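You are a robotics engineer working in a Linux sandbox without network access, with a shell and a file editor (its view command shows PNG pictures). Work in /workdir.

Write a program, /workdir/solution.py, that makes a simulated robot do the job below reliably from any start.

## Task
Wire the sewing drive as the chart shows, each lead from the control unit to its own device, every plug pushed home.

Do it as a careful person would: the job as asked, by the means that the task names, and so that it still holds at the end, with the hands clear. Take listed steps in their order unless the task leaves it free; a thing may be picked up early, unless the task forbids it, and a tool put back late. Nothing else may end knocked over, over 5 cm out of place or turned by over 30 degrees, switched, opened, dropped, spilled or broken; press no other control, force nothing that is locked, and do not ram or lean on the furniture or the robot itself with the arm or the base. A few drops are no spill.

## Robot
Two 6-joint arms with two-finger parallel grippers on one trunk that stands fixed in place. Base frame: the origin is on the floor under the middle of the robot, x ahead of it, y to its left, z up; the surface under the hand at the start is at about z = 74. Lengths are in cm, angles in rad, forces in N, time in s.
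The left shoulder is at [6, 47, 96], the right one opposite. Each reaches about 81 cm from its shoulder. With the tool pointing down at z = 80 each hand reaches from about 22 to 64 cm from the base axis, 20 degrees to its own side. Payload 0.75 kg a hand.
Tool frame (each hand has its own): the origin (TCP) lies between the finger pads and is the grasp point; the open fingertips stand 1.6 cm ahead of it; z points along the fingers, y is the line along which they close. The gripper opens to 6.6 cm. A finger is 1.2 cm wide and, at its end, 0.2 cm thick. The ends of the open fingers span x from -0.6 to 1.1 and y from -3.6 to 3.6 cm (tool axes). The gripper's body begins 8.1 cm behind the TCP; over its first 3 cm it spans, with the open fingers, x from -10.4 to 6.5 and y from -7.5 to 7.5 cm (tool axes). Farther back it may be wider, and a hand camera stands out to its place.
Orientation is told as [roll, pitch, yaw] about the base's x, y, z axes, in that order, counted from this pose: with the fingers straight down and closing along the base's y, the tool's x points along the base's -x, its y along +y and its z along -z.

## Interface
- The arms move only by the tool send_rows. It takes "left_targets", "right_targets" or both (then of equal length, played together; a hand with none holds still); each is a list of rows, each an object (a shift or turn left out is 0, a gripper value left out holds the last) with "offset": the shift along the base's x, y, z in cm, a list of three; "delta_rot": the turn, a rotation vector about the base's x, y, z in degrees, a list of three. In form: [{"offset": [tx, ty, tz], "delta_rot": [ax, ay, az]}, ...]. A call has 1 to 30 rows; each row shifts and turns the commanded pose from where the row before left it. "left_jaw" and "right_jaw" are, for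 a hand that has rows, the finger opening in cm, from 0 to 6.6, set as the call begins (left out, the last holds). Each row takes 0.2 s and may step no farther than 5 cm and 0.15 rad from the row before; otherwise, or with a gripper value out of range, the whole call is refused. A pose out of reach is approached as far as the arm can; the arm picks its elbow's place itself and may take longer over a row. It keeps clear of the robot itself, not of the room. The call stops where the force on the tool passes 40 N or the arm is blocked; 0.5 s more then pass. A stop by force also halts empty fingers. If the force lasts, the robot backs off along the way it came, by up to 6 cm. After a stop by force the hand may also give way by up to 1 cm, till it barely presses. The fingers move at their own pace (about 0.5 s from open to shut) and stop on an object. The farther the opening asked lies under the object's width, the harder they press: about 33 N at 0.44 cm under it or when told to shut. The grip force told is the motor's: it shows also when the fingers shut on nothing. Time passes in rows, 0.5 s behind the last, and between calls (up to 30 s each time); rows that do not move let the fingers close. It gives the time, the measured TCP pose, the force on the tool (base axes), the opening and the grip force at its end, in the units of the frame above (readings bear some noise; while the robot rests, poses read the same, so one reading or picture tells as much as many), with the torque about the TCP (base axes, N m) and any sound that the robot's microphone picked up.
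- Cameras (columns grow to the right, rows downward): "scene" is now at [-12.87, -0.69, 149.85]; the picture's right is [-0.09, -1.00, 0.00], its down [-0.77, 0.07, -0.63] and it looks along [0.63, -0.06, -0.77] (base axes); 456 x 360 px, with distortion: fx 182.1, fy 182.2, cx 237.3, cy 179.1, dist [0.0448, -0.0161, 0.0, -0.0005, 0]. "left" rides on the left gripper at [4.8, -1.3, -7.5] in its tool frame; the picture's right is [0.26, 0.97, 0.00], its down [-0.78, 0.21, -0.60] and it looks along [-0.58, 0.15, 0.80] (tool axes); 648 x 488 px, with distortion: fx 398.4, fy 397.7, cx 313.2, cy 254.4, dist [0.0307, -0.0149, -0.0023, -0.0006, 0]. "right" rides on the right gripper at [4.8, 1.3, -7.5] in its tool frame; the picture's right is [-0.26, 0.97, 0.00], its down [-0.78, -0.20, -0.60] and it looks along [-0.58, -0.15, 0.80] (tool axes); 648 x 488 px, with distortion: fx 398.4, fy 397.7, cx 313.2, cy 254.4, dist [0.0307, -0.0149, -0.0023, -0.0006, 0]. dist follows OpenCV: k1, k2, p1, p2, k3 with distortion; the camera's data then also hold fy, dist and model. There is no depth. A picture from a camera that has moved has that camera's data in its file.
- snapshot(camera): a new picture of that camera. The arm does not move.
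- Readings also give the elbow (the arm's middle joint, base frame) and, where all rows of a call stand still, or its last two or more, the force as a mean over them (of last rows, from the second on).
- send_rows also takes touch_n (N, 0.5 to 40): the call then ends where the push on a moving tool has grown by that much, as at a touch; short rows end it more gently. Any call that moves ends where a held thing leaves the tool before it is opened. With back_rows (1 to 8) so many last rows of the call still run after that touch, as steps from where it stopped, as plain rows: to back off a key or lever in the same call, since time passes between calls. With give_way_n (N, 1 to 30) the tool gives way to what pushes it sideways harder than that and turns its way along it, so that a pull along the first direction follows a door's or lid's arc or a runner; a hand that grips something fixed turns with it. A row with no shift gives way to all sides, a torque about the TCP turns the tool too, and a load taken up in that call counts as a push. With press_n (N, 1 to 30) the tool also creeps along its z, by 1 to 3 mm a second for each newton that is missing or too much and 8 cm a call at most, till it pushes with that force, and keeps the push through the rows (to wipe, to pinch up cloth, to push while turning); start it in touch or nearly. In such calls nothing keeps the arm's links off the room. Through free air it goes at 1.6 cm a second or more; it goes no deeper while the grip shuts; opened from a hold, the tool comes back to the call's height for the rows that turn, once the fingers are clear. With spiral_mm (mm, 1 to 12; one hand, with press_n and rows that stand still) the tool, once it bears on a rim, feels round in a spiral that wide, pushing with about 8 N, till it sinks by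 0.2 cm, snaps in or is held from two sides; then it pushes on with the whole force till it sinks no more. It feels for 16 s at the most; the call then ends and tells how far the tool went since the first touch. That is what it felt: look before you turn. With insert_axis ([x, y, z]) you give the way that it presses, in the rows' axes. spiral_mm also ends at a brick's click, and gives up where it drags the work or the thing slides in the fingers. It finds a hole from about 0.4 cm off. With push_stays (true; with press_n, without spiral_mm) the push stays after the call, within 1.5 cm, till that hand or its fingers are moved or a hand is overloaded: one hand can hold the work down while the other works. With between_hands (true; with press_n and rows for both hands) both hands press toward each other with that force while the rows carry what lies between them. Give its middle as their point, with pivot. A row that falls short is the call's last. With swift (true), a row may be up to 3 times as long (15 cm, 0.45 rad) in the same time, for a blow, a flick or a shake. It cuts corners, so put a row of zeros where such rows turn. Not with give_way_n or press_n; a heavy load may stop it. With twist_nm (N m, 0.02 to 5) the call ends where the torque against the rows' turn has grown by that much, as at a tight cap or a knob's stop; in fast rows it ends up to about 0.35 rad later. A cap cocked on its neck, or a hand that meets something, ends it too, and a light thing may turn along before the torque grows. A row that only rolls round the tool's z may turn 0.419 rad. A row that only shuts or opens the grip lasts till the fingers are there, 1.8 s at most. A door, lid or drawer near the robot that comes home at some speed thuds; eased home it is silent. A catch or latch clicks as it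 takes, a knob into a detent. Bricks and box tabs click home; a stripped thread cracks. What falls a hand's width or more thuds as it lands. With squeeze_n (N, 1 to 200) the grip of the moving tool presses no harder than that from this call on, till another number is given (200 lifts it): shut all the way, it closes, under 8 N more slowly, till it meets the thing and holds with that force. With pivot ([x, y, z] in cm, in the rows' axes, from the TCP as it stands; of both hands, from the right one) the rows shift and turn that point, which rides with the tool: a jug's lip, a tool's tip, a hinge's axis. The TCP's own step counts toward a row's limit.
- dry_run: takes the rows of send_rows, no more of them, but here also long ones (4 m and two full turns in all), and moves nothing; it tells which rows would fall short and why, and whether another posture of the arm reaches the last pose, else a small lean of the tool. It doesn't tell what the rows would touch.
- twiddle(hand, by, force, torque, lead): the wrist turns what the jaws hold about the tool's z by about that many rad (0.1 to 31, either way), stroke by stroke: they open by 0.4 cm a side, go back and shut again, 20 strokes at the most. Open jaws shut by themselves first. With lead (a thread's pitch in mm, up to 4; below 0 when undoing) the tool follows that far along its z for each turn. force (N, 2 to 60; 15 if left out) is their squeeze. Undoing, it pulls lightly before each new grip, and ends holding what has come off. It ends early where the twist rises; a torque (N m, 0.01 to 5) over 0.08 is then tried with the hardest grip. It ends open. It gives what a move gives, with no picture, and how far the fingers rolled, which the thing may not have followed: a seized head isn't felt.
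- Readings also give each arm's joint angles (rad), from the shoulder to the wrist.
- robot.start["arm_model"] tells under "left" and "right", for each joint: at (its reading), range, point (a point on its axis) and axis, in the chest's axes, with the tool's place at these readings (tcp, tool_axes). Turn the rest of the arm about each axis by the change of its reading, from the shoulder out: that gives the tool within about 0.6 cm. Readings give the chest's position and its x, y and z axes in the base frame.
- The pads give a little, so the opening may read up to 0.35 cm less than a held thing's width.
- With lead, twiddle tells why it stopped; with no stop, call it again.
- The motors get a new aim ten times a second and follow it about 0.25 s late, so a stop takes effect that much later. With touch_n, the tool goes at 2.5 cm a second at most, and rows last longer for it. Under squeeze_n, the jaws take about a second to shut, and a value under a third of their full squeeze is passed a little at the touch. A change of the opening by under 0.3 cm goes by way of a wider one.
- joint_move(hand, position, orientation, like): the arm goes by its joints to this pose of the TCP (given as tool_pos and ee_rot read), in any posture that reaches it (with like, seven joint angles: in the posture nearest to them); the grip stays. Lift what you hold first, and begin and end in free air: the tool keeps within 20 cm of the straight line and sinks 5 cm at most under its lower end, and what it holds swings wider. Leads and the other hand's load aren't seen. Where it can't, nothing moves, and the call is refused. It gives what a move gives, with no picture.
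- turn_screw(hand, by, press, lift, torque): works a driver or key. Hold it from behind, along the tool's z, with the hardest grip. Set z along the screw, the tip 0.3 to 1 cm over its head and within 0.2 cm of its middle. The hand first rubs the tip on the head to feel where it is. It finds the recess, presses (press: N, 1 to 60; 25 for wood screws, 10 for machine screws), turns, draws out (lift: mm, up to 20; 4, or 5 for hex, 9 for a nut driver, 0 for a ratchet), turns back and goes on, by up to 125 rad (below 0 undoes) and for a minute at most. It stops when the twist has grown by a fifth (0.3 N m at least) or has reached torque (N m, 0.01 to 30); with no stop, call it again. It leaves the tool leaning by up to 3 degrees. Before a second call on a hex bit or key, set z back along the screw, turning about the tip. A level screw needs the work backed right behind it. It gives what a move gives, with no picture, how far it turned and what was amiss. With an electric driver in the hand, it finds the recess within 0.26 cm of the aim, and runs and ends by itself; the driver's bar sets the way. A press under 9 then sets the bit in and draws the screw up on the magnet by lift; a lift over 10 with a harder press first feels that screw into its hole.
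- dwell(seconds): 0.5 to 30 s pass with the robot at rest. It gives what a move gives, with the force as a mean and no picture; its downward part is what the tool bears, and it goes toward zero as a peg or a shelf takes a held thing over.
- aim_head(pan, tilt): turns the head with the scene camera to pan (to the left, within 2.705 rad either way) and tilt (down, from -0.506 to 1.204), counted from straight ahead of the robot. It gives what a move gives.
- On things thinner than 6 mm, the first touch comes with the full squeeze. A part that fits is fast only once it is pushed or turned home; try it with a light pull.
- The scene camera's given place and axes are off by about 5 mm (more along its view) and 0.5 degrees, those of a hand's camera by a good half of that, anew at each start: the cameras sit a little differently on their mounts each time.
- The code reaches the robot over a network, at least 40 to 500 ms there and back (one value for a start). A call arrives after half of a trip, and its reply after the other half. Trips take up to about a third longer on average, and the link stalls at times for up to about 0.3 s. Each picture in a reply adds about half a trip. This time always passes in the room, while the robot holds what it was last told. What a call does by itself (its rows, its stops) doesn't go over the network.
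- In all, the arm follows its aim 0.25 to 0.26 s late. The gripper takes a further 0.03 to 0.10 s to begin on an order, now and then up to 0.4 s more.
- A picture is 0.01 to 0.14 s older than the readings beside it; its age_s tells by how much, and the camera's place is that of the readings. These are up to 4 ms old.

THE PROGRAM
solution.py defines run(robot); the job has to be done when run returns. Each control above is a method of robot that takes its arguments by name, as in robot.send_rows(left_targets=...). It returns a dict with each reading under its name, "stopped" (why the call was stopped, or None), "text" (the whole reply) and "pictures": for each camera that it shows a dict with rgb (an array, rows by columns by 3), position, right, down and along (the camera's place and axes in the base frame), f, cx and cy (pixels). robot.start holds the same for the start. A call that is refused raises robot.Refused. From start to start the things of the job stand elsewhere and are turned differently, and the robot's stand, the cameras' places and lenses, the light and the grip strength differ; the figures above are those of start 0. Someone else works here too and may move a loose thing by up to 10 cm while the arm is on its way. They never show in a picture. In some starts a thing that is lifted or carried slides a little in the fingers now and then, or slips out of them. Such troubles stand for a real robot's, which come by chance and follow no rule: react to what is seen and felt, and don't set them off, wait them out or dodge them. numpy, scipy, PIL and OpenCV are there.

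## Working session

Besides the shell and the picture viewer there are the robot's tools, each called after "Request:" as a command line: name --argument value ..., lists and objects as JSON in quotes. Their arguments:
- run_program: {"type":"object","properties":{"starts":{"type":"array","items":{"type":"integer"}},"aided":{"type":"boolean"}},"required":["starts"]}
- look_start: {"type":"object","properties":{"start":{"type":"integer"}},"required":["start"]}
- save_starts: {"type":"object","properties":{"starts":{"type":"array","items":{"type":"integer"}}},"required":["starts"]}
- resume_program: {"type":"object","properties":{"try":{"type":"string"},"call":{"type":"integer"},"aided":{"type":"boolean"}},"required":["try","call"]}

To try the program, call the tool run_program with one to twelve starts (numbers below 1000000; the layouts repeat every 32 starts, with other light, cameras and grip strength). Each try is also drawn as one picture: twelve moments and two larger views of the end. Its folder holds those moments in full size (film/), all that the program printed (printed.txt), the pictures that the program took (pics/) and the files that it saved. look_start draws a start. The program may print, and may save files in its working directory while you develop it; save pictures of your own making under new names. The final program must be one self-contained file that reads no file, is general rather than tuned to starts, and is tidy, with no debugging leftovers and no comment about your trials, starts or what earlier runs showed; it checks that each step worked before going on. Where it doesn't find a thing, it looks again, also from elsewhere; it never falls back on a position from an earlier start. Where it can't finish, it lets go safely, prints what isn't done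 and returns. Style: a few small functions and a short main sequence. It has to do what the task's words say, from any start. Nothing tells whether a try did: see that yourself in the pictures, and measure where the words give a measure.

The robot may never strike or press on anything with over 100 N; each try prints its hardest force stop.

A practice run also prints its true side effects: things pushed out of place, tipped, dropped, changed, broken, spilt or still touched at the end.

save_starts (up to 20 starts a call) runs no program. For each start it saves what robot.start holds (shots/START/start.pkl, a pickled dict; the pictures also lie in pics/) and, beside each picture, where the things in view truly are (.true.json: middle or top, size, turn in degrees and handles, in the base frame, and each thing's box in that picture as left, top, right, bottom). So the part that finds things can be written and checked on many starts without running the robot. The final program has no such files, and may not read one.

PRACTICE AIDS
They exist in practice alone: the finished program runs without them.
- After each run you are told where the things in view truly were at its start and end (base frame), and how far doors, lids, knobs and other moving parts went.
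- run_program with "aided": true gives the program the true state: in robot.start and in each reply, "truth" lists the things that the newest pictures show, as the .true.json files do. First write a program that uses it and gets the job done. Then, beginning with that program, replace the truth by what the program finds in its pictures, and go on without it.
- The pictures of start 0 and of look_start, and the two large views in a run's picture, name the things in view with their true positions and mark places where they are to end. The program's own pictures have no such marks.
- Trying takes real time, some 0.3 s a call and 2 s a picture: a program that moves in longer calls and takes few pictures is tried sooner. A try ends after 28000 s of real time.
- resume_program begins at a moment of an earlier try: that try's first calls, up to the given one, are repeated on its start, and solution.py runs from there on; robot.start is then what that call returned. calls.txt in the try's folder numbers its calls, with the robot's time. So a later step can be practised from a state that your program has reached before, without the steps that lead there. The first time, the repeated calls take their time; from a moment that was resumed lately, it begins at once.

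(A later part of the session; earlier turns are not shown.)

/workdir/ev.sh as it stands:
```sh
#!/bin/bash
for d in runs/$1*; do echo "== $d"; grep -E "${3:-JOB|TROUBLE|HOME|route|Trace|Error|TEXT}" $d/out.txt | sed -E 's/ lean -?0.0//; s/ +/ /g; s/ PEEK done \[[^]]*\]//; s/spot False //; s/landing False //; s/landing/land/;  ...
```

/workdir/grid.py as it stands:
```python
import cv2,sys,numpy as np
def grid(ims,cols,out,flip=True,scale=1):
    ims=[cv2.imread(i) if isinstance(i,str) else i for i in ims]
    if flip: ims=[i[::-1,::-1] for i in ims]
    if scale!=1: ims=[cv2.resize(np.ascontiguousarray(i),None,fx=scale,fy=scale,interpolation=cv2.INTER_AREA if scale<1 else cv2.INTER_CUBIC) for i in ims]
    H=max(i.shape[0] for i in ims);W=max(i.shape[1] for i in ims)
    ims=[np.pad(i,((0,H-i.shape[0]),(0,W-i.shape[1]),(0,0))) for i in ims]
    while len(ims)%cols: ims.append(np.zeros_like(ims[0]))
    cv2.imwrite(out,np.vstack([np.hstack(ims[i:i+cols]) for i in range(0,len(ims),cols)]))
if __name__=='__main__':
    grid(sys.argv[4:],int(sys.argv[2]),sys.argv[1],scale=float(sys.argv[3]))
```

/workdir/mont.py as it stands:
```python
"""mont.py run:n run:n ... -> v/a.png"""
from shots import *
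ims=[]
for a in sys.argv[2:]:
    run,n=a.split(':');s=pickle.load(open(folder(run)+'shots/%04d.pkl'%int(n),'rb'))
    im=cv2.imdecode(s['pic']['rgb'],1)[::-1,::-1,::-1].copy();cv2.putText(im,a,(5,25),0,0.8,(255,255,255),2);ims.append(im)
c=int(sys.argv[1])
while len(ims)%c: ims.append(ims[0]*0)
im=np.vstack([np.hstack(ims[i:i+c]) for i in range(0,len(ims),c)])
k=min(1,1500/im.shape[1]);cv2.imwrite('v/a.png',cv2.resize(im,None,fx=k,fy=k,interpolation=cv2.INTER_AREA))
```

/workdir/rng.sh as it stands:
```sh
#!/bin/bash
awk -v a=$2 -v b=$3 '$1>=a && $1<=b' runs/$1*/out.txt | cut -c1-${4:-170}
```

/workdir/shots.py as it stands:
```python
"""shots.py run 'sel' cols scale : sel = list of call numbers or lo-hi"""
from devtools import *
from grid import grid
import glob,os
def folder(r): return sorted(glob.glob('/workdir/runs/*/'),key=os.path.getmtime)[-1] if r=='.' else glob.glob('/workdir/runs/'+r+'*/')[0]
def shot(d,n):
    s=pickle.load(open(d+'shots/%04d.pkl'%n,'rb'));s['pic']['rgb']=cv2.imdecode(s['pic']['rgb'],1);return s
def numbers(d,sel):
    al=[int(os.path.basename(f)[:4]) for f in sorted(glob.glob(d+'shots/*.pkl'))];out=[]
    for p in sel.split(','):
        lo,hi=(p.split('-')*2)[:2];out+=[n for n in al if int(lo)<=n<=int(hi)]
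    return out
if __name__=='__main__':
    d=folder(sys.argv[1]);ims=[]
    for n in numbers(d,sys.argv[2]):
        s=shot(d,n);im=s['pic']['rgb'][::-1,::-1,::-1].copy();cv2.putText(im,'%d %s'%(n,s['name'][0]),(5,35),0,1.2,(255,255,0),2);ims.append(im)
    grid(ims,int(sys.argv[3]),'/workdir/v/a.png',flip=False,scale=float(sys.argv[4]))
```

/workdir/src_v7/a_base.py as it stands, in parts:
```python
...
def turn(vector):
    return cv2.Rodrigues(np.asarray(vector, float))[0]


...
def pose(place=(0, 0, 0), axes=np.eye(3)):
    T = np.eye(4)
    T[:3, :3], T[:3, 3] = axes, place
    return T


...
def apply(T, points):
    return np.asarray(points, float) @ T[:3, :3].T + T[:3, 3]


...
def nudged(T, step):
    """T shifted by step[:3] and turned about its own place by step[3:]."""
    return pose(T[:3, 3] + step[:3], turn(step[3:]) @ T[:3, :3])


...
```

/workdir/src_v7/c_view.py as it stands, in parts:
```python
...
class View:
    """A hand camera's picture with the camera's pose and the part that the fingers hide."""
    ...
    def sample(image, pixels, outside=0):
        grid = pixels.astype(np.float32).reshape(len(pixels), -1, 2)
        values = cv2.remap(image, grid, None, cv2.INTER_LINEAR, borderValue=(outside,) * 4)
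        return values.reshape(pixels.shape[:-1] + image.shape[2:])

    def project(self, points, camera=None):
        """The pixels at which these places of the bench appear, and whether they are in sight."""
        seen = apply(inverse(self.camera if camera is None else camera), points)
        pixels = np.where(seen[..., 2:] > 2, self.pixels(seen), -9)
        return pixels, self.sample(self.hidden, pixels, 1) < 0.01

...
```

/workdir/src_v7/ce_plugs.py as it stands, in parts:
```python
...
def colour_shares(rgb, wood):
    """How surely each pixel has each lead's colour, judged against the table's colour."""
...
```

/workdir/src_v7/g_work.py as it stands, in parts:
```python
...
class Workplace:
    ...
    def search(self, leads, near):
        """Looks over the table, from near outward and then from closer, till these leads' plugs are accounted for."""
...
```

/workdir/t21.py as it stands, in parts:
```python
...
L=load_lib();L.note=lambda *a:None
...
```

```bash
cd /workdir && ./rng.sh 027_start46 1175 1232 150 | grep -v "CHECK\|look" | head -50; python mont.py 3 027_start46:437 027_start46:454 027_start46:1190 027_start46:1210 027_start46:1186 027_start46:1359 2>&1 | tail -1; ls runs/027_start46/shots | awk '$1>="1175" && $1<"1380"' | tr '\n' ' '
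```

```text
1175    plugs [('r', '(-13.3 1.2 0.7 yaw -109)', 0.86), ('b', '(-9.9 26.3 0.7 yaw 149)', 0.75)]
1175 JOB left red cost 3.3 grasp 0.4 -0.10 pitch 40  lean 0.0   from (-13.3 1.2 0.7 yaw -109)  spot False landing False to 4.20
1179 propped 0.56 [0.97 0.96 0.42 0.45 0.28 0.31 0.36 0.47 0.18 0.42 0.79 0.22]
1179 hover fit 0.97 [-0.06 -0.03  0.14 12.5  -4.71  1.62] roll 0 vs truth [ 0.18 -0.07 -0.21] pitch 0.4 yaw -0.7
1179       ends 1.00 1.00 1.00
1183 down [ 0.02 -0.01  0.09  0.15  0.02  0.22]
1184 width 1.92
1187 hold fit True 0.83 [-0.16 -0.03  0.19  0.42 12.52 -0.27] vs truth [ 0.06 -0.53 -0.03] pitch -0.7 yaw -2.4 1.92
1190 hold fit False 0.90 [-0.07 -0.02  0.01  0.37  0.37  0.61] vs truth [ 0.04 -0.5  -0.01] pitch -0.7 yaw -2.5 1.92
1197 at rim [-0.14 -0.1  -0.01 -0.08  0.01  0.05] room 0.23 [-7.3 14.9  5.6]
1198   push 2.00 [-1.1  -0.15 -0.01 -0.14  0.11 -0.16] [-12.8  14.7   6.8] None False
1199   push 2.60 [-1.08 -0.17 -0.01 -0.18  0.16  0.03] [-16.1  20.4   7.9] None False
1200   push 4.46 [-1.05 -0.16 -0.01  0.11  0.08  0.  ] [-16.4  21.2   7.8] None False
1201   push 6.34 [-0.86 -0.09  0.02  0.04  0.02  0.08] [-10.7   5.7   3.5] None False
1202   push 4.00 [-0.84 -0.08  0.01  0.12  0.07  0.  ] [-14.9  16.3   7.3] None False
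1203   push 6.00 [-0.76 -0.11 -0.04 -0.24  0.1   0.  ] [-9.6  2.3  4.7] None False
1204   push 6.65 [-0.74 -0.12 -0.02 -0.31  0.09  0.14] [-14.8  11.3   5.8] None False
1205   push 8.57 [-0.71 -0.14 -0.03 -0.24 -0.02  0.12] [-20.   20.    6.8] None False
1206   push 10.31 [-0.67 -0.13  0.02 -0.13 -0.03 -0.03] [-17.1   7.3   3.5] None False
1208 hold fit True 0.92 [ 0.   -0.   -0.   -0.16  0.2  -0.3 ] vs truth [ 0.13 -0.56  0.04] pitch 0.2 yaw -1.9 1.92
1209   pull 2.00 [-0.71 -0.01 -0.04 -0.29  0.07 -0.17] [ 13.6 -18.1 -10.4] None False
1210   pull 2.12 [-0.77  0.03 -0.03 -0.23 -0.03 -0.08] [ 13.2 -17.3  -9.5] None False
1211   pull 3.15 [-0.88  0.05 -0.02 -0.23  0.09 -0.08] [ 10.  -14.5  -7.9] None False
1212   pull 2.87 [-2.34 -0.88 -0.13 -0.28  0.44 -1.21] [ 3.7 -6.8 -6.7] None False
1217 hold fit False 0.92 [-0.    0.    0.   -0.01 -0.02  0.26] vs truth [ 0.07 -0.5  -0.01] pitch -0.4 yaw -2.4 1.92
1224 at rim [-0.13 -0.05  0.    0.24 -0.08  0.02] room 0.23 [-8.1 14.6  5.2]
1225   push 2.00 [-1.07 -0.11 -0.01  0.15  0.02  0.01] [-11.8  14.1   5.7] None False
1226   push 2.00 [-0.99 -0.11 -0.02  0.01  0.14  0.06] [-12.5  17.2   7.1] None False
1227   push 2.47 [-0.95 -0.1  -0.02  0.01  0.14  0.06] [-11.2  11.7   5.4] None False
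1228   push 3.96 [-0.91 -0.13 -0.01 -0.31  0.15  0.22] [-9.9  4.   4.7] None False
1229   push 5.48 [-0.82 -0.09  0.01 -0.5   0.06  0.39] [-9.7  3.4  4. ] None False
1230   push 5.69 [-0.8  -0.09 -0.01 -0.5  -0.05  0.27] [-7.7 -0.6  2.4] None False
1231   push 7.79 [-0.73 -0.12 -0.   -0.49 -0.16  0.16] [-10.1   1.8   2.2] None False
1232   push 8.35 [-0.71 -0.12 -0.   -0.41 -0.11  0.08] [-12.1   2.1   3.5] None False
FileNotFoundError: [Errno 2] No such file or directory: '/workdir/runs/027_start46/shots/1210.pkl'
1175.pkl 1179.pkl 1187.pkl 1190.pkl 1208.pkl 1217.pkl 1235.pkl 1244.pkl 1261.pkl 1268.pkl 1285.pkl 1292.pkl 1308.pkl 1315.pkl 1328.pkl 1340.pkl 1342.pkl 1349.pkl 1352.pkl 1372.pkl 1376.pkl 1378.pkl 
```

```bash
cd /workdir && python mont.py 3 027_start46:437 027_start46:440 027_start46:454 027_start46:1187 027_start46:1190 027_start46:1208 2>&1 | tail -1; ./rng.sh 027_start46 419 437 170 | grep -v "CHECK\|look"; grep -n "def truth_gap" -A22 devtools.py
```

```text
419    plugs [('y', '(-7.3 -41.4 0.8 yaw -90)', 0.78), ('y', '(-10.9 -40.9 0.8 yaw -90)', 0.7), ('r', '(-9.1 48.5 0.7 yaw 100)', 0.88), ('r', '(-14.5 27.9 0.7 yaw -120)',
419 JOB left red cost 5.8 grasp 2.9 -0.55 pitch 40  lean 0.0   from (-14.5 27.9 0.7 yaw -120)  spot False landing (-12.0 24.0 0.7 yaw 69) to 4.20
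422 propped 0.35 [0.92 0.92 0.27 0.28 0.34 0.17 0.26 0.04 0.15 0.2  0.48 0.13]
422 hover fit 0.92 [  0.06   0.1    0.44  19.09 -12.95  -2.7 ] roll 1 vs truth [-0.19 -0.44 -0.01] pitch 41.3 yaw 1.4
422       ends 1.00 1.00 1.00
426 down [ 0.23 -0.13  0.09 -0.   -0.48 -0.02]
427 width 1.90
427 hoist ['(-15.3 24.8 49.7 yaw 69) pitch 50', '(-9.4 31.2 50.5 yaw 69) pitch 65', '(-21.3 -1.6 28.8 yaw 69) pitch 50'] [0.37 0.25 0.47]
430 PEEK up [ 1. -1. -6.] r(-14.4 29.2 9.1 y88 t2) r(-15.4 22.7 49.1 y-111 t77)
434 PEEK on [-8. 13. -2.] r(-11.7 21.9 1.1 y74 t75) r(-21.6 -3.2 27.9 y-111 t77)
437 hold fit True 0.74 [ 0.17 -0.02  0.25  0.15 15.45  0.01] vs truth [0.06 0.52 0.01] pitch 37.3 yaw 2.1 1.90
```

View /workdir/v/a.png

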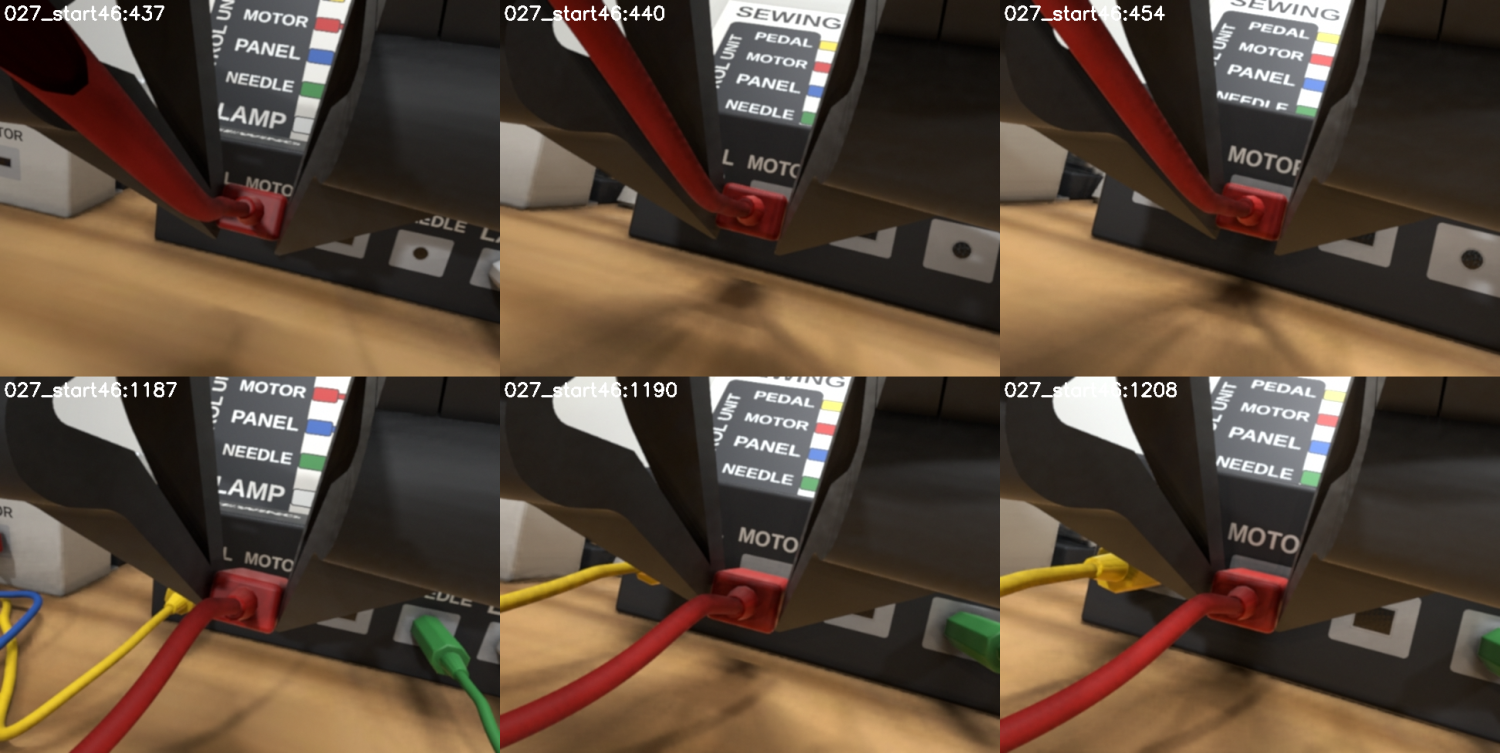

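```bash
cd /workdir && for s in 37 43; do ./ev.sh 027_start$s 175 | grep -v "HOME" ; done | cut -c1-175
```

```text
== runs/027_start37
41 JOB left blue cost 13.4 grasp 0.1 -0.10 pitch 20 from (-6.7 9.5 y -60) spot (-13.5 -0.1 y 0) land (-14.5 20.0 y 92) to None
83 JOB right blue cost 6.5 grasp 1.9 -0.10 pitch 40 from (-15.0 17.1 y 70) land (-17.0 -32.0 y -104) to 0.00
129 JOB right blue cost 13.6 grasp 3.1 -0.10 pitch 20 tip 0.8 crossed from (-17.5 -28.2 1.0 yaw -90) roll -90 spot (-13.5 -2.0 y -59) to None
140 TEXT right hand out of reach, approached as far as the arm can: row 16 (row 16: joint 6 at its end (1 is at the shoulder); short by 0.4 cm and 0.087 rad)
140 TROUBLE short: out of reach
142 TEXT right hand out of reach, approached as far as the arm can: row 2 (row 2: joint 6 at its end (1 is at the shoulder); short by 0.3 cm and 0.087 rad)
144 TEXT right hand out of reach, approached as far as the arm can: row 2 (row 2: joint 6 at its end (1 is at the shoulder); short by 0.1 cm and 0.07 rad)
145 TEXT heard: thud
146 TEXT right hand out of reach, approached as far as the arm can: row 3 (row 3: joint 6 at its end (1 is at the shoulder); short by 1.0 cm and 0.017 rad)
146 TROUBLE outside short: out of reach
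154 JOB right blue cost 9.3 grasp 0.3 -0.10 pitch 10 back tip 0.8 from (-15.0 -3.1 1.0 yaw -130) roll -90 spot (-13.5 -8.0 y -90) to None
169 JOB right blue cost 7.0 grasp 7.0 -0.10 pitch 10 crossed from (-14.7 -8.5 y -100) to -20.00
171 TROUBLE replan rolled
173 JOB right blue cost 0.4 grasp 0.4 -0.10 pitch 35 from (-1.5 0.0 3.2 yaw 0) spot (-10.5 -2.0 y 90) to None
190 TEXT heard: pop
203 JOB right yellow cost 11.0 grasp 0.1 -0.10 pitch 20 from (-8.2 -36.4 y -90) spot (-13.5 6.0 y 0) land (-10.0 -26.0 y -83) to None
228 JOB left yellow cost 2.0 grasp 0.3 -0.10 pitch 35 from (-14.4 7.5 y 0) land (-17.0 28.0 y 83) to 8.40
283 JOB left yellow cost 0.5 grasp 0.1 -0.10 pitch 20 from (-18.4 25.5 y 59) to 37.00
327 JOB right white cost 0.8 grasp 0.1 -0.10 pitch 20 from (-22.3 0.9 y 109) land (-12.0 -42.0 y -95) to -8.40
369 JOB right white cost 0.7 grasp 0.1 -0.10 pitch 28 from (-12.9 -40.2 y -60) to -39.50
406 JOB right red cost 16.2 grasp 5.0 -2.35 pitch 10 from (-13.6 -8.2 y 70) spot (-12.0 4.0 y 0) land (-10.0 -22.0 y -85) to None
435 JOB left red cost 2.9 grasp 0.3 -0.10 pitch 35 from (-13.0 4.4 y 20) land (-17.0 36.0 y 104) to 4.20
481 JOB left red cost 0.3 grasp 0.3 -0.10 pitch 10 from (-16.9 38.0 y 109) to 22.50
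518 JOB left green cost 11.3 grasp 0.1 -0.10 pitch 20 from (-13.9 46.2 y 109) spot (-15.0 10.0 y 59) land (-17.0 40.0 y 93) to None
543 JOB right green cost 3.9 grasp 2.3 -0.10 pitch 35 crossed from (-14.5 10.2 y 29) land (-17.0 -36.0 y -75) to -4.20
600 JOB right green cost 0.5 grasp 0.1 -0.10 pitch 20 from (-18.3 -35.8 y -80) to -30.50
641 JOB right blue cost 14.4 grasp 9.2 -0.10 pitch 10 from (-15.7 -6.0 y -69) land (-14.5 -2.0 y 106) to -20.00
684 JOB right blue cost 4.3 grasp 2.5 -0.10 pitch 40 from (-12.9 -8.2 y 70) to 0.00
687 TROUBLE replan rolled
690 JOB right blue cost 14.6 grasp 3.7 -0.10 pitch 10 lean -0.4 tip -0.8 crossed from (-12.8 -8.1 1.2 yaw 62) roll 53 spot (-18.0 -8.0 y 150) to None
704 TEXT stopped in row 5 (right hand): the held thing left the tool
704 TROUBLE short: stopped in row 5 (right hand): the held thing left the tool
713 JOB right blue cost 15.2 grasp 2.3 -0.10 pitch 10 back tip -0.8 crossed from (-18.4 -11.5 1.0 yaw -90) roll -90 spot (-15.0 -6.0 y 119) to None
731 JOB right blue cost 15.0 grasp 0.3 -0.10 pitch 10 from (-15.7 -6.3 y 59) spot (-15.0 -6.0 y 119) to None
733 TROUBLE replan rolled
735 JOB right blue cost 0.1 grasp 0.1 -0.10 pitch 20 from (-1.5 -20.0 3.2 yaw 0) spot (-10.5 -20.0 y -59) to None
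747 TEXT heard: pop
760 JOB right blue cost 5.6 grasp 0.3 -0.10 pitch 10 from (-16.3 -4.9 y 29) land (-14.5 -44.0 y -74) to -20.00
803 JOB right blue cost 9.2 grasp 7.2 -0.10 pitch 35 from (-16.2 -31.9 y 0) to 0.00
808 TEXT stopped in row 1 (right hand): the force on the tool passed its limit at 40 N (the readings are from after the stop)
808 TROUBLE short: stopped in row 1 (right hand): the force on the tool passed its limit at 40 N (the readings are from after the stop)
814 JOB right blue cost 9.3 grasp 7.4 -0.55 pitch 35 crossed from (-15.1 -31.8 y 0) to 0.00
== runs/027_start43
37 JOB right yellow cost 10.0 grasp 0.3 -0.10 pitch 20 back from (-6.0 -22.0 y -109) spot (-13.5 -12.0 y -59) land (-12.0 -46.0 y -87) to None
67 JOB left yellow cost 1.6 grasp 0.4 -0.10 pitch 28 from (-9.9 -12.9 y -29) land (-10.0 42.0 y 91) to 8.40
118 JOB left yellow cost 2.7 grasp 2.1 -0.10 pitch 28 crossed from (-11.2 24.5 y 29) to 37.00
167 JOB left white cost 12.3 grasp 0.1 -0.10 pitch 20 back from (-9.6 -3.0 y 109) spot (-9.0 -4.1 y 59) land (-10.0 18.0 y 92) to None
188 JOB right white cost 2.9 grasp 0.1 -0.10 pitch 28 from (-9.0 -4.0 y 40) land (-14.5 -10.0 y 100) to -39.50
212 JOB right white cost 3.0 grasp 0.3 -0.10 pitch 35 from (-9.0 -27.4 y -29) land (-10.0 -30.0 y -64) to -8.40
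251 TEXT stopped in row 1 (right hand): the arm was blocked
252 TEXT stopped in row 2 (right hand): the force on the tool passed its limit at 40 N (the readings are from after the stop)
263 TROUBLE the white plug sits too awkwardly in the fingers
275 JOB right white cost 3.6 grasp 0.1 -0.10 pitch 20 from (-10.0 -13.3 y 50) land (-10.0 -42.0 y -91) to -8.40
315 JOB right white cost 1.8 grasp 1.4 -0.55 pitch 28 from (-11.4 -39.4 y 90) to -39.50
345 TEXT stopped in row 1 (right hand): the force on the tool passed its limit at 40 N (the readings are from after the stop)
347 TEXT stopped in row 1 (right hand): the force on the tool passed its limit at 40 N (the readings are from after the stop)
378 TROUBLE the white plug sits too awkwardly in the fingers
386 JOB right white cost 12.3 grasp 1.6 0.35 pitch 20 back from (-7.2 -33.1 y 160) spot (-15.0 -28.1 y -59) to None
400 JOB right white cost 4.2 grasp 3.8 -0.10 pitch 28 from (-14.8 -27.6 y -130) to -39.50
451 JOB right red cost 8.7 grasp 0.2 -0.10 pitch 20 from (-20.5 -19.6 y 100) spot (-18.0 -6.1 y 29) land (-17.0 -36.0 y -88) to None
476 JOB left red cost 1.1 grasp 0.9 -0.55 pitch 0 from (-18.3 -6.7 y 29) land (-14.5 -4.0 y -101) to 22.50
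515 JOB left red cost 0.1 grasp 0.1 -0.10 pitch 20 from (-15.1 -1.8 y -100) to 4.20
553 JOB left green cost 14.2 grasp 0.1 -0.10 pitch 20 from (-15.6 36.2 y 80) spot (-18.0 1.9 y 59) land (-17.0 34.0 y 88) to None
578 JOB right green cost 5.2 grasp 0.4 -0.55 pitch 28 from (-14.4 -1.9 y 40) land (-17.0 -36.0 y -75) to -4.20
631 JOB right green cost 0.3 grasp 0.1 -0.10 pitch 20 from (-18.3 -35.4 y -90) to -30.50
678 JOB left blue cost 27.2 grasp 4.7 -0.10 pitch 20 crossed from (-14.2 14.6 y -100) spot (-18.0 -2.1 y 59) land (-17.0 26.0 y 87) to None
702 JOB right blue cost 13.0 grasp 0.1 -0.10 pitch 28 from (-16.5 -1.5 y 20) land (-19.0 -6.0 y 96) to -20.00
750 JOB left blue cost 8.6 grasp 0.1 -0.10 pitch 20 back from (-17.7 -9.6 y 59) spot (-12.0 3.9 y 59) to None
764 JOB left blue cost 0.5 grasp 0.1 -0.10 pitch 28 from (-12.1 3.9 y 59) to 0.00
```

```bash
cd /workdir && ./rng.sh 027_start43 230 263 135 | grep -v "CHECK\|look"; ./rng.sh 027_start43 328 378 135 | grep -v "CHECK\|look"; ./rng.sh 027_start37 129 146 200 | grep -v "CHECK\|look" | cut -c1-200; ./rng.sh 027_start37 803 812 150 | grep -v "CHECK\|look"
```

```text
231 hold fit True 0.44 [ 0.11 -0.01  0.41  0.06 16.55 -0.09] vs truth [-0.44  0.35  0.39] pitch 15.9 yaw 4.4 1.35
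238 at rim [-0.07 -0.13 -0.07  0.01  0.14  0.16] room 0.21 [ -7.4 -10.5   5.7]
239   push 2.00 [-0.71 -0.02  0.01  0.17 -0.05 -0.12] [ -9.6 -13.1   7.2] None False
240   push 2.00 [-0.59  0.11 -0.11 -0.03  0.04  0.05] [-12.8 -15.    6.5] None False
241   push 2.00 [-0.56  0.13 -0.12  0.19  0.19 -0.04] [-13.7 -17.5   8.6] None False
242   push 3.75 [-0.53  0.11 -0.13  0.22  0.18 -0.11] [-13.1  -8.6   5.7] None False
243   push 5.51 [-0.51  0.11 -0.13  0.49  0.12 -0.23] [-18.1 -17.8   8. ] None False
244   push 7.51 [-0.5   0.11 -0.14  0.49  0.12 -0.23] [-19.4 -15.    6.6] None False
245   push 9.76 [-0.48  0.12 -0.13  0.2   0.19 -0.27] [-19.9 -13.    6. ] None False
246   push 11.76 [-0.46  0.12 -0.14  0.22  0.18 -0.22] [-20.1  -9.5   3.1] None False
247   push 13.76 [-0.44  0.12 -0.14  0.45  0.14 -0.27] [-21.8  -9.1   3.8] None False
248   push 15.76 [-0.36  0.1  -0.14  0.17  0.07 -0.27] [-26.4 -16.2   5.5] None False
249   push 16.26 [-0.35  0.1  -0.14  0.22  0.05 -0.17] [-22.8  -6.6   2.2] None False
250   push 18.51 [-0.34  0.1  -0.14  0.34  0.   -0.31] [-27.9 -12.2   4.1] None False
251    TEXT stopped in row 1 (right hand): the arm was blocked; the commanded pose is now the measured one
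251   push 20.76 [-0.35  0.13 -0.09  0.43 -0.04 -0.34] [-3.  -5.6  5. ] stopped False
252    TEXT stopped in row 2 (right hand): the force on the tool passed its limit at 40 N (the readings are from after the stop); the c
252   push 17.76 [-0.29  0.23 -0.1   1.37  0.01 -1.44] [1.7 4.3 0.2] stopped False
254 hold fit True 0.36 [ 0.01  0.02  0.06 -0.02  1.76 -0.16] vs truth [-0.72  0.32  0.38] pitch -11.4 yaw 3.1 1.35
255   pull 2.00 [-0.32  0.19  0.04  2.04  1.94 -2.01] [ 11.   13.5 -10.5] None False
256   pull 4.50 [-0.34  0.16  0.09  1.53  1.95 -2.02] [ 4.7  1.8 -6.5] None False
257   pull 6.50 [-0.35  0.16  0.1   1.57  1.93 -2.09] [ 3.9 -7.2 -3.2] None False
258   pull 8.74 [-0.36  0.17  0.11  1.62  1.91 -2.04] [ 7.8 -1.7 -3.9] None False
259   pull 10.99 [-0.37  0.18  0.11  1.69  1.93 -2.05] [11.4  4.8 -6.6] None False
260   pull 13.24 [-0.84  0.33  0.05  2.24  2.02 -2.49] [11.5  8.  -7.8] None False
261   pull 10.24 [-4.18  3.23 -0.08  0.84  1.1   2.97] [ 6.8 13.7 -8.1] None False
263 TROUBLE the white plug sits too awkwardly in the fingers
328 hold fit False 0.70 [ 0.2  -0.02  0.    0.07  3.14 -0.32] vs truth [-0.28 -0.37  0.05] pitch 6.6 yaw 1.1 1.35
335 at rim [-0.   -0.24 -0.06 -0.08  0.02 -0.39] room 0.47 [-14.6  -7.7   6.7]
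336   push 2.00 [-0.58 -0.08  0.06  0.02  0.04 -0.33] [-16.9  -8.5   7. ] None False
337   push 2.00 [-0.41 -0.1  -0.09 -0.15  0.11 -0.81] [-24.  -11.2   9.9] None False
338   push 2.00 [-0.35 -0.06 -0.12  0.08  0.22 -1.18] [-26.6 -10.7  11.3] None False
339   push 3.11 [-0.32 -0.06 -0.12 -0.17  0.39 -1.29] [-25.9  -9.5  11.4] None False
340   push 4.69 [-0.3  -0.06 -0.12 -0.1   0.3  -1.38] [-28.  -11.1  11.2] None False
341   push 6.67 [-0.27 -0.06 -0.12 -0.1   0.3  -1.38] [-27.6  -9.   10.4] None False
342   push 8.42 [-0.23 -0.06 -0.08 -0.09  0.3  -1.26] [-28.5  -7.5  10.1] None False
343   push 9.90 [-0.19 -0.07 -0.09 -0.34  0.47 -1.09] [-34.4 -11.3   9. ] None False
344   push 11.43 [-0.15 -0.06 -0.11 -0.32  0.36 -1.15] [-33.8  -9.3  10. ] None False
345    TEXT stopped in row 1 (right hand): the force on the tool passed its limit at 40 N (the readings are from after the stop); the c
345   push 12.89 [-0.18 -0.05 -0.09 -0.58  0.41 -1.12] [-4.9  0.3  3. ] stopped False
346   push 9.89 [-0.08 -0.11 -0.44 -0.34 -0.58 -1.69] [-35.3  -8.6  15.8] None False
347    TEXT stopped in row 1 (right hand): the force on the tool passed its limit at 40 N (the readings are from after the stop); the c
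347   push 10.10 [-0.04 -0.21 -0.67 -0.51 -0.91 -2.18] [-4.  -1.1  2.4] stopped False
349 hold fit False 0.38 [ -0.49   0.02   0.29   0.15 -10.    -0.55] vs truth [ 0.13 -0.5   0.08] pitch -25.1 yaw -5.9 1.36
350   pull 2.00 [-0.73 -0.09 -0.19 -0.81 -0.81  0.11] [-0.7 -2.6 -2.9] None False
351   pull 2.00 [-0.76 -0.1  -0.19 -0.71 -0.79 -0.14] [ 2.8  0.9 -4. ] None False
352   pull 3.70 [-0.82 -0.1  -0.17 -0.71 -0.79 -0.14] [ 1.  -2.1 -3.8] None False
353   pull 4.70 [-0.99 -0.08 -0.25 -0.53 -0.58 -0.86] [ 5.8  2.9 -1.5] None False
354   pull 3.01 [-1.22 -0.11 -0.39 -0.59 -0.59 -0.88] [10.   7.2 -5. ] None False
359 hold fit False 0.73 [ 0.02 -0.01 -0.06 -0.04 -7.56  0.05] vs truth [ 0.08 -0.35  0.04] pitch -12.6 yaw -4.0 1.36
366 at rim [-0.19  0.03 -0.07 -0.03  0.33  0.02] room 0.64 [-13.   -7.4   3.9]
367   push 2.00 [-1.06 -0.01 -0.04 -0.08  0.32  0.01] [-14.4  -5.1   2.9] None False
368   push 2.00 [-0.99 -0.01 -0.05 -0.19  0.3  -0.02] [-18.5  -7.8   4.8] None False
369   push 2.99 [-0.94 -0.   -0.06 -0.44  0.5  -0.07] [-21.5  -8.8   4.6] None False
370   push 4.07 [-0.93  0.01 -0.08 -0.45  0.62 -0.01] [-17.6  -5.3   6.1] None False
371   push 6.36 [-0.92  0.02 -0.1  -0.2   0.42 -0.42] [-19.6  -3.5   7.2] None False
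372   push 8.60 [-0.89  0.03 -0.13 -0.2   0.42 -0.25] [-21.   -1.1   7. ] None False
373   push 10.32 [-0.89  0.03 -0.14 -0.22  0.53 -0.02] [-33.7  -8.9   5.8] None False
375 hold fit False 0.47 [ 0.   -0.    0.    0.04 -0.64  0.1 ] vs truth [ 0.05 -0.43  0.04] pitch 1.0 yaw -1.1 1.36
376   pull 2.00 [-1.38  0.1  -0.09 -0.06  0.39 -0.1 ] [10.7  7.5 -6.8] None False
378 TROUBLE the white plug sits too awkwardly in the fingers
129    plugs [('y', '(-8.2 -36.6 0.8 yaw -90)', 0.86), ('y', '(-12.0 -36.4 0.8 yaw -90)', 0.82), ('r', '(-14.5 -8.1 0.7 yaw 80)', 0.82), ('r', '(-10.8 -9.0 0.7 yaw 70)', 0.82), ('b', '(-17.5 -28.2 1.0
129 JOB right blue cost 13.6 grasp 3.1 -0.10 pitch 20  lean 0.0 tip 0.8 crossed from (-17.5 -28.2 1.0 yaw -90) roll -90 spot (-13.5 -2.0 0.7 yaw -59) landing False to None
131 hover fit 0.96 [-0.09  0.02 -0.04  0.82 -0.38 -5.42] roll -89 vs truth [ 0.33 -0.11 -0.04] pitch 0.8 yaw 33.2
131       ends 1.00 0.57 1.00
135 down [ 0.11 -0.04 -0.05  0.13 -0.12 -0.02]
136 width 1.28
137 put down (-13.5 -2.0 0.7 yaw -59)
140    TEXT right hand out of reach, approached as far as the arm can: row 16 (row 16: joint 6 at its end (1 is at the shoulder); short by 0.4 cm and 0.087 rad)
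140 TROUBLE the right arm fell short: out of reach
141 put down (-13.5 -2.2 0.7 yaw -59)
142    TEXT right hand out of reach, approached as far as the arm can: row 2 (row 2: joint 6 at its end (1 is at the shoulder); short by 0.3 cm and 0.087 rad)
143 put down (-13.5 -2.3 0.7 yaw -59)
144    TEXT right hand out of reach, approached as far as the arm can: row 2 (row 2: joint 6 at its end (1 is at the shoulder); short by 0.1 cm and 0.07 rad)
145    TEXT heard: thud
146    TEXT right hand out of reach, approached as far as the arm can: row 3 (row 3: joint 6 at its end (1 is at the shoulder); short by 1.0 cm and 0.017 rad)
146 TROUBLE outside the right arm fell short: out of reach
803    plugs [('b', '(-16.2 -31.9 0.7 yaw 0)', 0.5)]
803 JOB right blue cost 9.2 grasp 7.2 -0.10 pitch 35  lean 0.0   from (-16.2 -31.9 0.7 yaw 0)  spot False landing False to 0.00
806 hover fit 0.93 [ 0.25 -0.22 -0.04 -0.1   0.15 -3.14] roll 0 vs truth [ 0.05  0.03 -0.04] pitch 0.1 yaw -0.2
806       ends 1.00 0.58 1.00
808    TEXT stopped in row 1 (right hand): the force on the tool passed its limit at 40 N (the readings are from after the stop); the commanded pose i
808 TROUBLE the right arm fell short: stopped in row 1 (right hand): the force on the tool passed its limit at 40 N (the readings are from after the s
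```

```bash
cd /workdir && ./rng.sh 027_start43 188 231 150 | grep -v "CHECK\|look\|plugs"; ./rng.sh 027_start43 315 328 150 | grep -v "CHECK\|look\|plugs"; ls runs/027_start43/shots | awk '$1>="0188" && $1<"0380"' | tr '\n' ' '; python mont.py 3 027_start43:228 027_start43:231 027_start43:254 027_start43:325 027_start43:328 027_start43:375 2>&1 | tail -1
```

```text
188 JOB right white cost 2.9 grasp 0.1 -0.10 pitch 28  lean 0.0   from (-9.0 -4.0 0.8 yaw 40)  spot False landing (-14.5 -10.0 0.8 yaw 100) to -39.50
192 hover fit 0.97 [ 0.1  -0.01 -0.05 -0.36 -0.86  2.19] roll 0 vs truth [0.   0.73 0.  ] pitch -0.4 yaw -7.8
192       ends 1.00 0.94 1.00
196 down [ 0.24  0.24  0.29  0.6  -0.3   0.08]
197 width 1.38
197 hoist ['(-10.5 -3.7 52.8 yaw 28) pitch 95', '(-15.9 0.6 52.8 yaw 28) pitch 95', '(-5.9 -31.3 27.7 yaw -151) pitch 19'] [0.38 0.23 0.78]
199 PEEK up [ 8. 18.  4.] w(-8.9 -2.8 52.6 y119 t157) w(-14.2 -12.1 7.5 y-49 t15)
203 PEEK on [-6. -3. -2.] w(-6.5 -32.4 26.4 y-60 t80) w(-17.7 -13.0 0.9 y-81 t82)
203 put down (-9.0 -27.9 0.8 yaw -59)
212 JOB right white cost 3.0 grasp 0.3 -0.10 pitch 35  lean 0.0   from (-9.0 -27.4 0.8 yaw -29)  spot False landing (-10.0 -30.0 0.8 yaw -64) to -8.40
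214 propped 0.54 [0.99 0.99 0.41]
214 hover fit 0.99 [-0.17  0.03  0.32  7.32 12.49 -0.76] roll 0 vs truth [-0.32  0.08  0.05] pitch 28.3 yaw 1.2
214       ends 1.00 1.00 1.00
218 down [-0.03  0.04  0.   -0.23 -0.12 -0.22]
219 width 1.35
219 hoist ['(-7.4 -27.3 50.1 yaw 180) pitch 50', '(-1.8 -39.4 50.1 yaw 180) pitch 50', '(-16.5 -8.4 28.1 yaw 180) pitch 35'] [0.33 0.48 0.32]
222 PEEK up [ 2.  1. -6.] w(-5.6 -27.3 49.8 y1 t90) w(-14.5 -19.4 7.6 y-177 t13)
226 PEEK on [ -7. -17.  -5.] w(-15.0 -9.0 27.0 y0 t76) w(-12.4 -25.9 0.8 y-141 t89)
228 hold fit True 0.87 [-0.04 -0.07  0.21  0.79 14.46  0.07] vs truth [-0.56  0.36  0.16] pitch 27.0 yaw 4.5 1.35
231 hold fit True 0.44 [ 0.11 -0.01  0.41  0.06 16.55 -0.09] vs truth [-0.44  0.35  0.39] pitch 15.9 yaw 4.4 1.35
315 JOB right white cost 1.8 grasp 1.4 -0.55 pitch 28  lean 0.0   from (-11.4 -39.4 0.8 yaw 90)  spot False landing False to -39.50
317 propped 0.64 [0.7  0.74 0.61]
317 hover fit 0.74 [ 0.    0.41 -0.03 -8.08 -5.79  0.18] roll 0 vs truth [-0.59 -0.02  0.02] pitch 8.1 yaw 1.2
317       ends 0.76 1.00 1.00
321 down [-0.09 -0.05  0.04 -0.3  -0.18 -0.06]
322 width 1.35
325 hold fit False 0.67 [-0.03 -0.06  0.01 -0.    1.98  0.53] vs truth [-0.15 -0.29  0.03] pitch 12.2 yaw 1.7 1.35
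328 hold fit False 0.70 [ 0.2  -0.02  0.    0.07  3.14 -0.32] vs truth [-0.28 -0.37  0.05] pitch 6.6 yaw 1.1 1.35
0188.pkl 0192.pkl 0210.pkl 0212.pkl 0214.pkl 0228.pkl 0231.pkl 0254.pkl 0271.pkl 0273.pkl 0275.pkl 0277.pkl 0290.pkl 0293.pkl 0312.pkl 0315.pkl 0317.pkl 0325.pkl 0328.pkl 0349.pkl 0359.pkl 0375.pkl 
```

View /workdir/v/a.png

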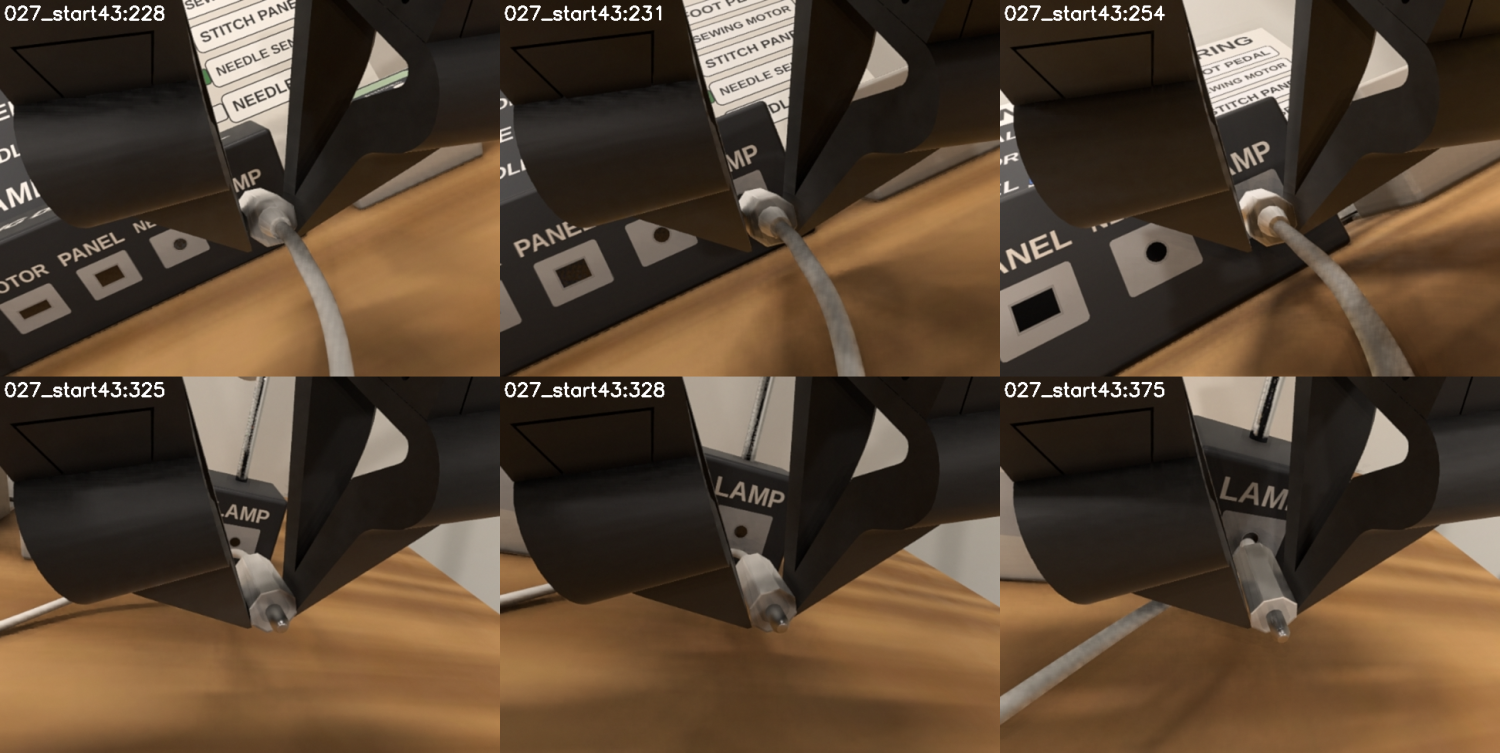

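```bash
cd /workdir && cat t45.py | head -40; cat shots.py | head -30; grep -n "def truth_gap" -A25 devrun.py; grep -n "pickle.dump" -B8 -A3 devrun.py | head -60
```

```text
from t21 import *
L.truth_gap=lambda p:''
def view_of(s):
    v=L.View(s['pic'],s['camera'],s['mount'],s['opening'],4);v.shares=L.colour_shares(v.rgb,s['wood']);return v
res=[]
for run,sel in (('026_start14','733-741'),('026_start15','1223-1330'),('026_start8','500-545'),('026_start2','30-200')):
    d=folder(run);p=load(run)
    for n in numbers(d,sel):
        s=shot(d,n)
        if s['tool'][2,3]<7 or s['bench'] is None: continue
        v=view_of(s)
        for lead in p.leads.values():
            for y in lead.sockets:
                seen=L.plug_in_socket(v,lead,y)
                if seen:
                    c=[L.apply(L.inverse(s['bench']),t['centre']) for t in s['truth'] if t['name']==lead.colour+' plug']
                    ok=any(abs(q[1]-y)<1.5 and abs(q[2]-3.2)<.6 and q[0]>-4 for q in c)
                    tilt=np.linalg.norm(seen.pose[1:3,0]);res.append((ok,tilt))
                    if not ok or tilt>0.07: print(run,n,lead.colour,y,'TRUE' if ok else 'FALSE','%.2f'%seen.score,L.gap(seen.pose,L.home_pose(y))*[1,1,1,57,57,57])
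print(len(res))
"""shots.py run 'sel' cols scale : sel = list of call numbers or lo-hi"""
from devtools import *
from grid import grid
import glob,os
def folder(r): return sorted(glob.glob('/workdir/runs/*/'),key=os.path.getmtime)[-1] if r=='.' else glob.glob('/workdir/runs/'+r+'*/')[0]
def shot(d,n):
    s=pickle.load(open(d+'shots/%04d.pkl'%n,'rb'));s['pic']['rgb']=cv2.imdecode(s['pic']['rgb'],1);return s
def numbers(d,sel):
    al=[int(os.path.basename(f)[:4]) for f in sorted(glob.glob(d+'shots/*.pkl'))];out=[]
    for p in sel.split(','):
        lo,hi=(p.split('-')*2)[:2];out+=[n for n in al if int(lo)<=n<=int(hi)]
    return out
if __name__=='__main__':
    d=folder(sys.argv[1]);ims=[]
    for n in numbers(d,sys.argv[2]):
        s=shot(d,n);im=s['pic']['rgb'][::-1,::-1,::-1].copy();cv2.putText(im,'%d %s'%(n,s['name'][0]),(5,35),0,1.2,(255,255,0),2);ims.append(im)
    grid(ims,int(sys.argv[3]),'/workdir/v/a.png',flip=False,scale=float(sys.argv[4]))
14:    def truth_gap(p):
15-        B=origin()
16-        if B is None: return ''
17-        tip={'yellow':3,'green':3,'white':.95,'red':.9,'blue':1.3}[p.colour]
18-        c=[L.inverse(B)@L.pose(t['centre'],L.turn(np.radians(t['yaw']+90)*L.Z)@L.turn(np.radians(t['tilt']-90)*L.Y))@L.pose(((1-tip)/2,0,0)) for t in robot.truth if t['name']==p.colour+' plug']
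19-        if not c: return 'no truth'
20-        T=min(c,key=lambda T:L.apart(T,p.pose));D=L.inverse(T)@p.pose
21-        return 'vs truth %s pitch %.1f yaw %.1f'%(D[:3,3],-np.degrees(D[2,0]),np.degrees(D[1,0]))
22-    L.truth_gap=truth_gap
23-    def peek(tag,e):
24-        r=robot.snapshot(camera='scene');B=origin();os.makedirs('peeks',exist_ok=True)
25-        cv2.imwrite('peeks/%04d_%s.png'%(robot.n,tag),r['pictures']['scene']['rgb'][...,::-1])
26-        if B is None: return tag
27-        out=[]
28-        for t in robot.truth or []:
29-            if t['name'].endswith('plug'):
30-                c=L.apply(L.inverse(B),t['centre'])
31-                if e is None or t['name'][:-5]==e.colour or (c[2]>1.6 and not (abs(c[2]-3.2)<.3 and c[0]>-2.7)): out.append('%s(%.1f %.1f %.1f y%d t%d)'%(t['name'][0],*c,L.wrap(np.radians(t['yaw']+90))*57.3,t['tilt']))
32-        return 'PEEK %s %s %s'%(tag,e and e.arm.force.round(),' '.join(out))
33-    L.peek=peek
34-    look=L.Arm.look;os.makedirs('shots',exist_ok=True)
35-    def look2(a,*k,**kw):
36-        c0=a.camera_model(a.q)[0];v=look(a,*k,**kw);origin()
37-        log(robot.n,'   look',a.name,v.located,L.brief(a.tool()),'jump',(L.gap(v.camera,c0)*[1,1,1,57,57,57]),'rt %d'%(time.time()-t0))
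38-        pickle.dump(dict(n=robot.n,name=a.name,pic={**robot.pic,'rgb':cv2.imencode('.png',robot.pic['rgb'])[1]},camera=v.camera,mount=a.mount(),tool=a.tool(),opening=a.opening,truth=robot.truth,q=a.q,wood=a.wood,bench=origin()),open('shots/%04d.pkl'%robot.n,'wb'))
39-        return v
30-                c=L.apply(L.inverse(B),t['centre'])
31-                if e is None or t['name'][:-5]==e.colour or (c[2]>1.6 and not (abs(c[2]-3.2)<.3 and c[0]>-2.7)): out.append('%s(%.1f %.1f %.1f y%d t%d)'%(t['name'][0],*c,L.wrap(np.radians(t['yaw']+90))*57.3,t['tilt']))
32-        return 'PEEK %s %s %s'%(tag,e and e.arm.force.round(),' '.join(out))
33-    L.peek=peek
34-    look=L.Arm.look;os.makedirs('shots',exist_ok=True)
35-    def look2(a,*k,**kw):
36-        c0=a.camera_model(a.q)[0];v=look(a,*k,**kw);origin()
37-        log(robot.n,'   look',a.name,v.located,L.brief(a.tool()),'jump',(L.gap(v.camera,c0)*[1,1,1,57,57,57]),'rt %d'%(time.time()-t0))
38:        pickle.dump(dict(n=robot.n,name=a.name,pic={**robot.pic,'rgb':cv2.imencode('.png',robot.pic['rgb'])[1]},camera=v.camera,mount=a.mount(),tool=a.tool(),opening=a.opening,truth=robot.truth,q=a.q,wood=a.wood,bench=origin()),open('shots/%04d.pkl'%robot.n,'wb'))
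39-        return v
40-    L.Arm.look=look2
41-    choose=L.Workplace.choose_job
42-    def choose2(p):
43:        pickle.dump(p,gzip.open('ck_%d.pkl'%robot.n,'wb',1));log(robot.n,'CHECKPOINT cpu %d'%time.process_time())
44-        j=choose(p);log(robot.n,'   plugs',[(q.colour[0],L.brief(q.pose),round(float(q.score),2)) for q in p.table.plugs]);return j
45-    L.Workplace.choose_job=choose2
46-    return L,robot
```

```bash
cd /workdir && cat > t48.py <<'E'
from t21 import *
import re
def view_of(s):
    v=L.View(s['pic'],s['camera'],s['mount'],s['opening'],4);v.shares=L.colour_shares(v.rgb,s['wood']);return v
P=r'from \(([-\d.]+) ([-\d.]+) ([-\d.]+) yaw (-?\d+)\)'
from itertools import product
FAN=np.array([[(d,y*(d-2.2),z*(d-2.2)) for y,z in product(np.linspace(-.6,.6,5),(-.4,0,.4))] for d in (2.9,3.15,3.4)])
rows=[]
for d in sorted(glob.glob('runs/02[4-7]_start*/')):
    for l in open(d+'out.txt'):
        if ' JOB ' in l: job=l
        if 'hover fit' in l and job.split()[3]=='white':
            x,y,z,yaw=map(float,re.search(P,job).groups())
            if z>2.5: continue
            n=int(l.split()[0]);g=np.array(re.search(r'\[([^\]]*)\]',l).group(1).split(),float)/[1,1,1,57,57,57]
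            T=L.nudged(L.pose((x,y,z),L.turn(np.radians(yaw)*L.Z)),g)
            v=view_of(shot(d,n));r=[]
            for sign in (-1,1):
                px,shown=v.project(L.apply(T,FAN*[sign,1,1]));r+=[v.sample(v.shares['white'],px).max(1).mean(),shown.mean()]
            rows.append((r[0],'%s:%d'%(d[5:-1],n),' back ' in job,np.round(r,2),l.split()[3]))
rows.sort(key=lambda r:r[0])
print(len(rows))
for r in rows[:14]: print(*r[1:])
print('back');[print(*r[1:]) for r in rows if r[2]]
E
python t48.py
```

```text
44
027_start39:287 False [0.   1.   0.72 1.  ] 0.16
027_start40:435 False [0.48 0.98 0.51 1.  ] 0.73
027_start37:329 False [0.66 1.   0.   1.  ] 0.66
027_start40:478 False [0.69 0.49 0.   0.62] 0.89
027_start43:317 False [0.73 1.   1.   1.  ] 0.74
026_start2:64 False [0.79 1.   0.94 1.  ] 0.66
027_start39:299 False [0.92 1.   0.01 1.  ] 0.81
026_start0:79 False [0.95 0.38 0.02 1.  ] 0.83
026_start8:43 False [0.99 0.78 1.   1.  ] 0.65
027_start43:403 False [1.   0.98 0.   1.  ] 0.86
026_start6:90 False [1. 1. 0. 1.] 0.78
027_start34:691 False [1.   1.   0.99 1.  ] 0.79
026_start13:40 False [1.   0.73 1.   0.96] 0.84
026_start0:40 False [1. 1. 0. 1.] 0.93
back
027_start43:169 True [1. 1. 0. 1.] 0.92
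027_start43:388 True [1.   0.93 0.   1.  ] 0.63
```

```bash
cd /workdir && sed -i 's/for d in (2.9,3.15,3.4)/for d in (3.3,3.55,3.8)/' t48.py && python t48.py | head -10; python mont.py 3 027_start43:317 027_start40:435 027_start37:329 026_start2:64 027_start39:287 027_start43:315
```

```text
44
027_start39:287 False [0.   1.   0.38 1.  ] 0.16
027_start43:317 False [0.21 1.   1.   1.  ] 0.74
027_start40:478 False [0.3  0.09 0.   0.6 ] 0.89
026_start0:79 False [0.33 0.13 0.   1.  ] 0.83
026_start2:90 False [0.33 0.2  0.   1.  ] 0.95
027_start43:388 True [0.33 0.87 0.   1.  ] 0.63
027_start43:403 False [0.33 0.82 0.   0.98] 0.86
027_start47:533 False [0.33 0.31 0.   0.4 ] 0.86
027_start40:435 False [0.48 0.96 0.5  0.91] 0.73
```

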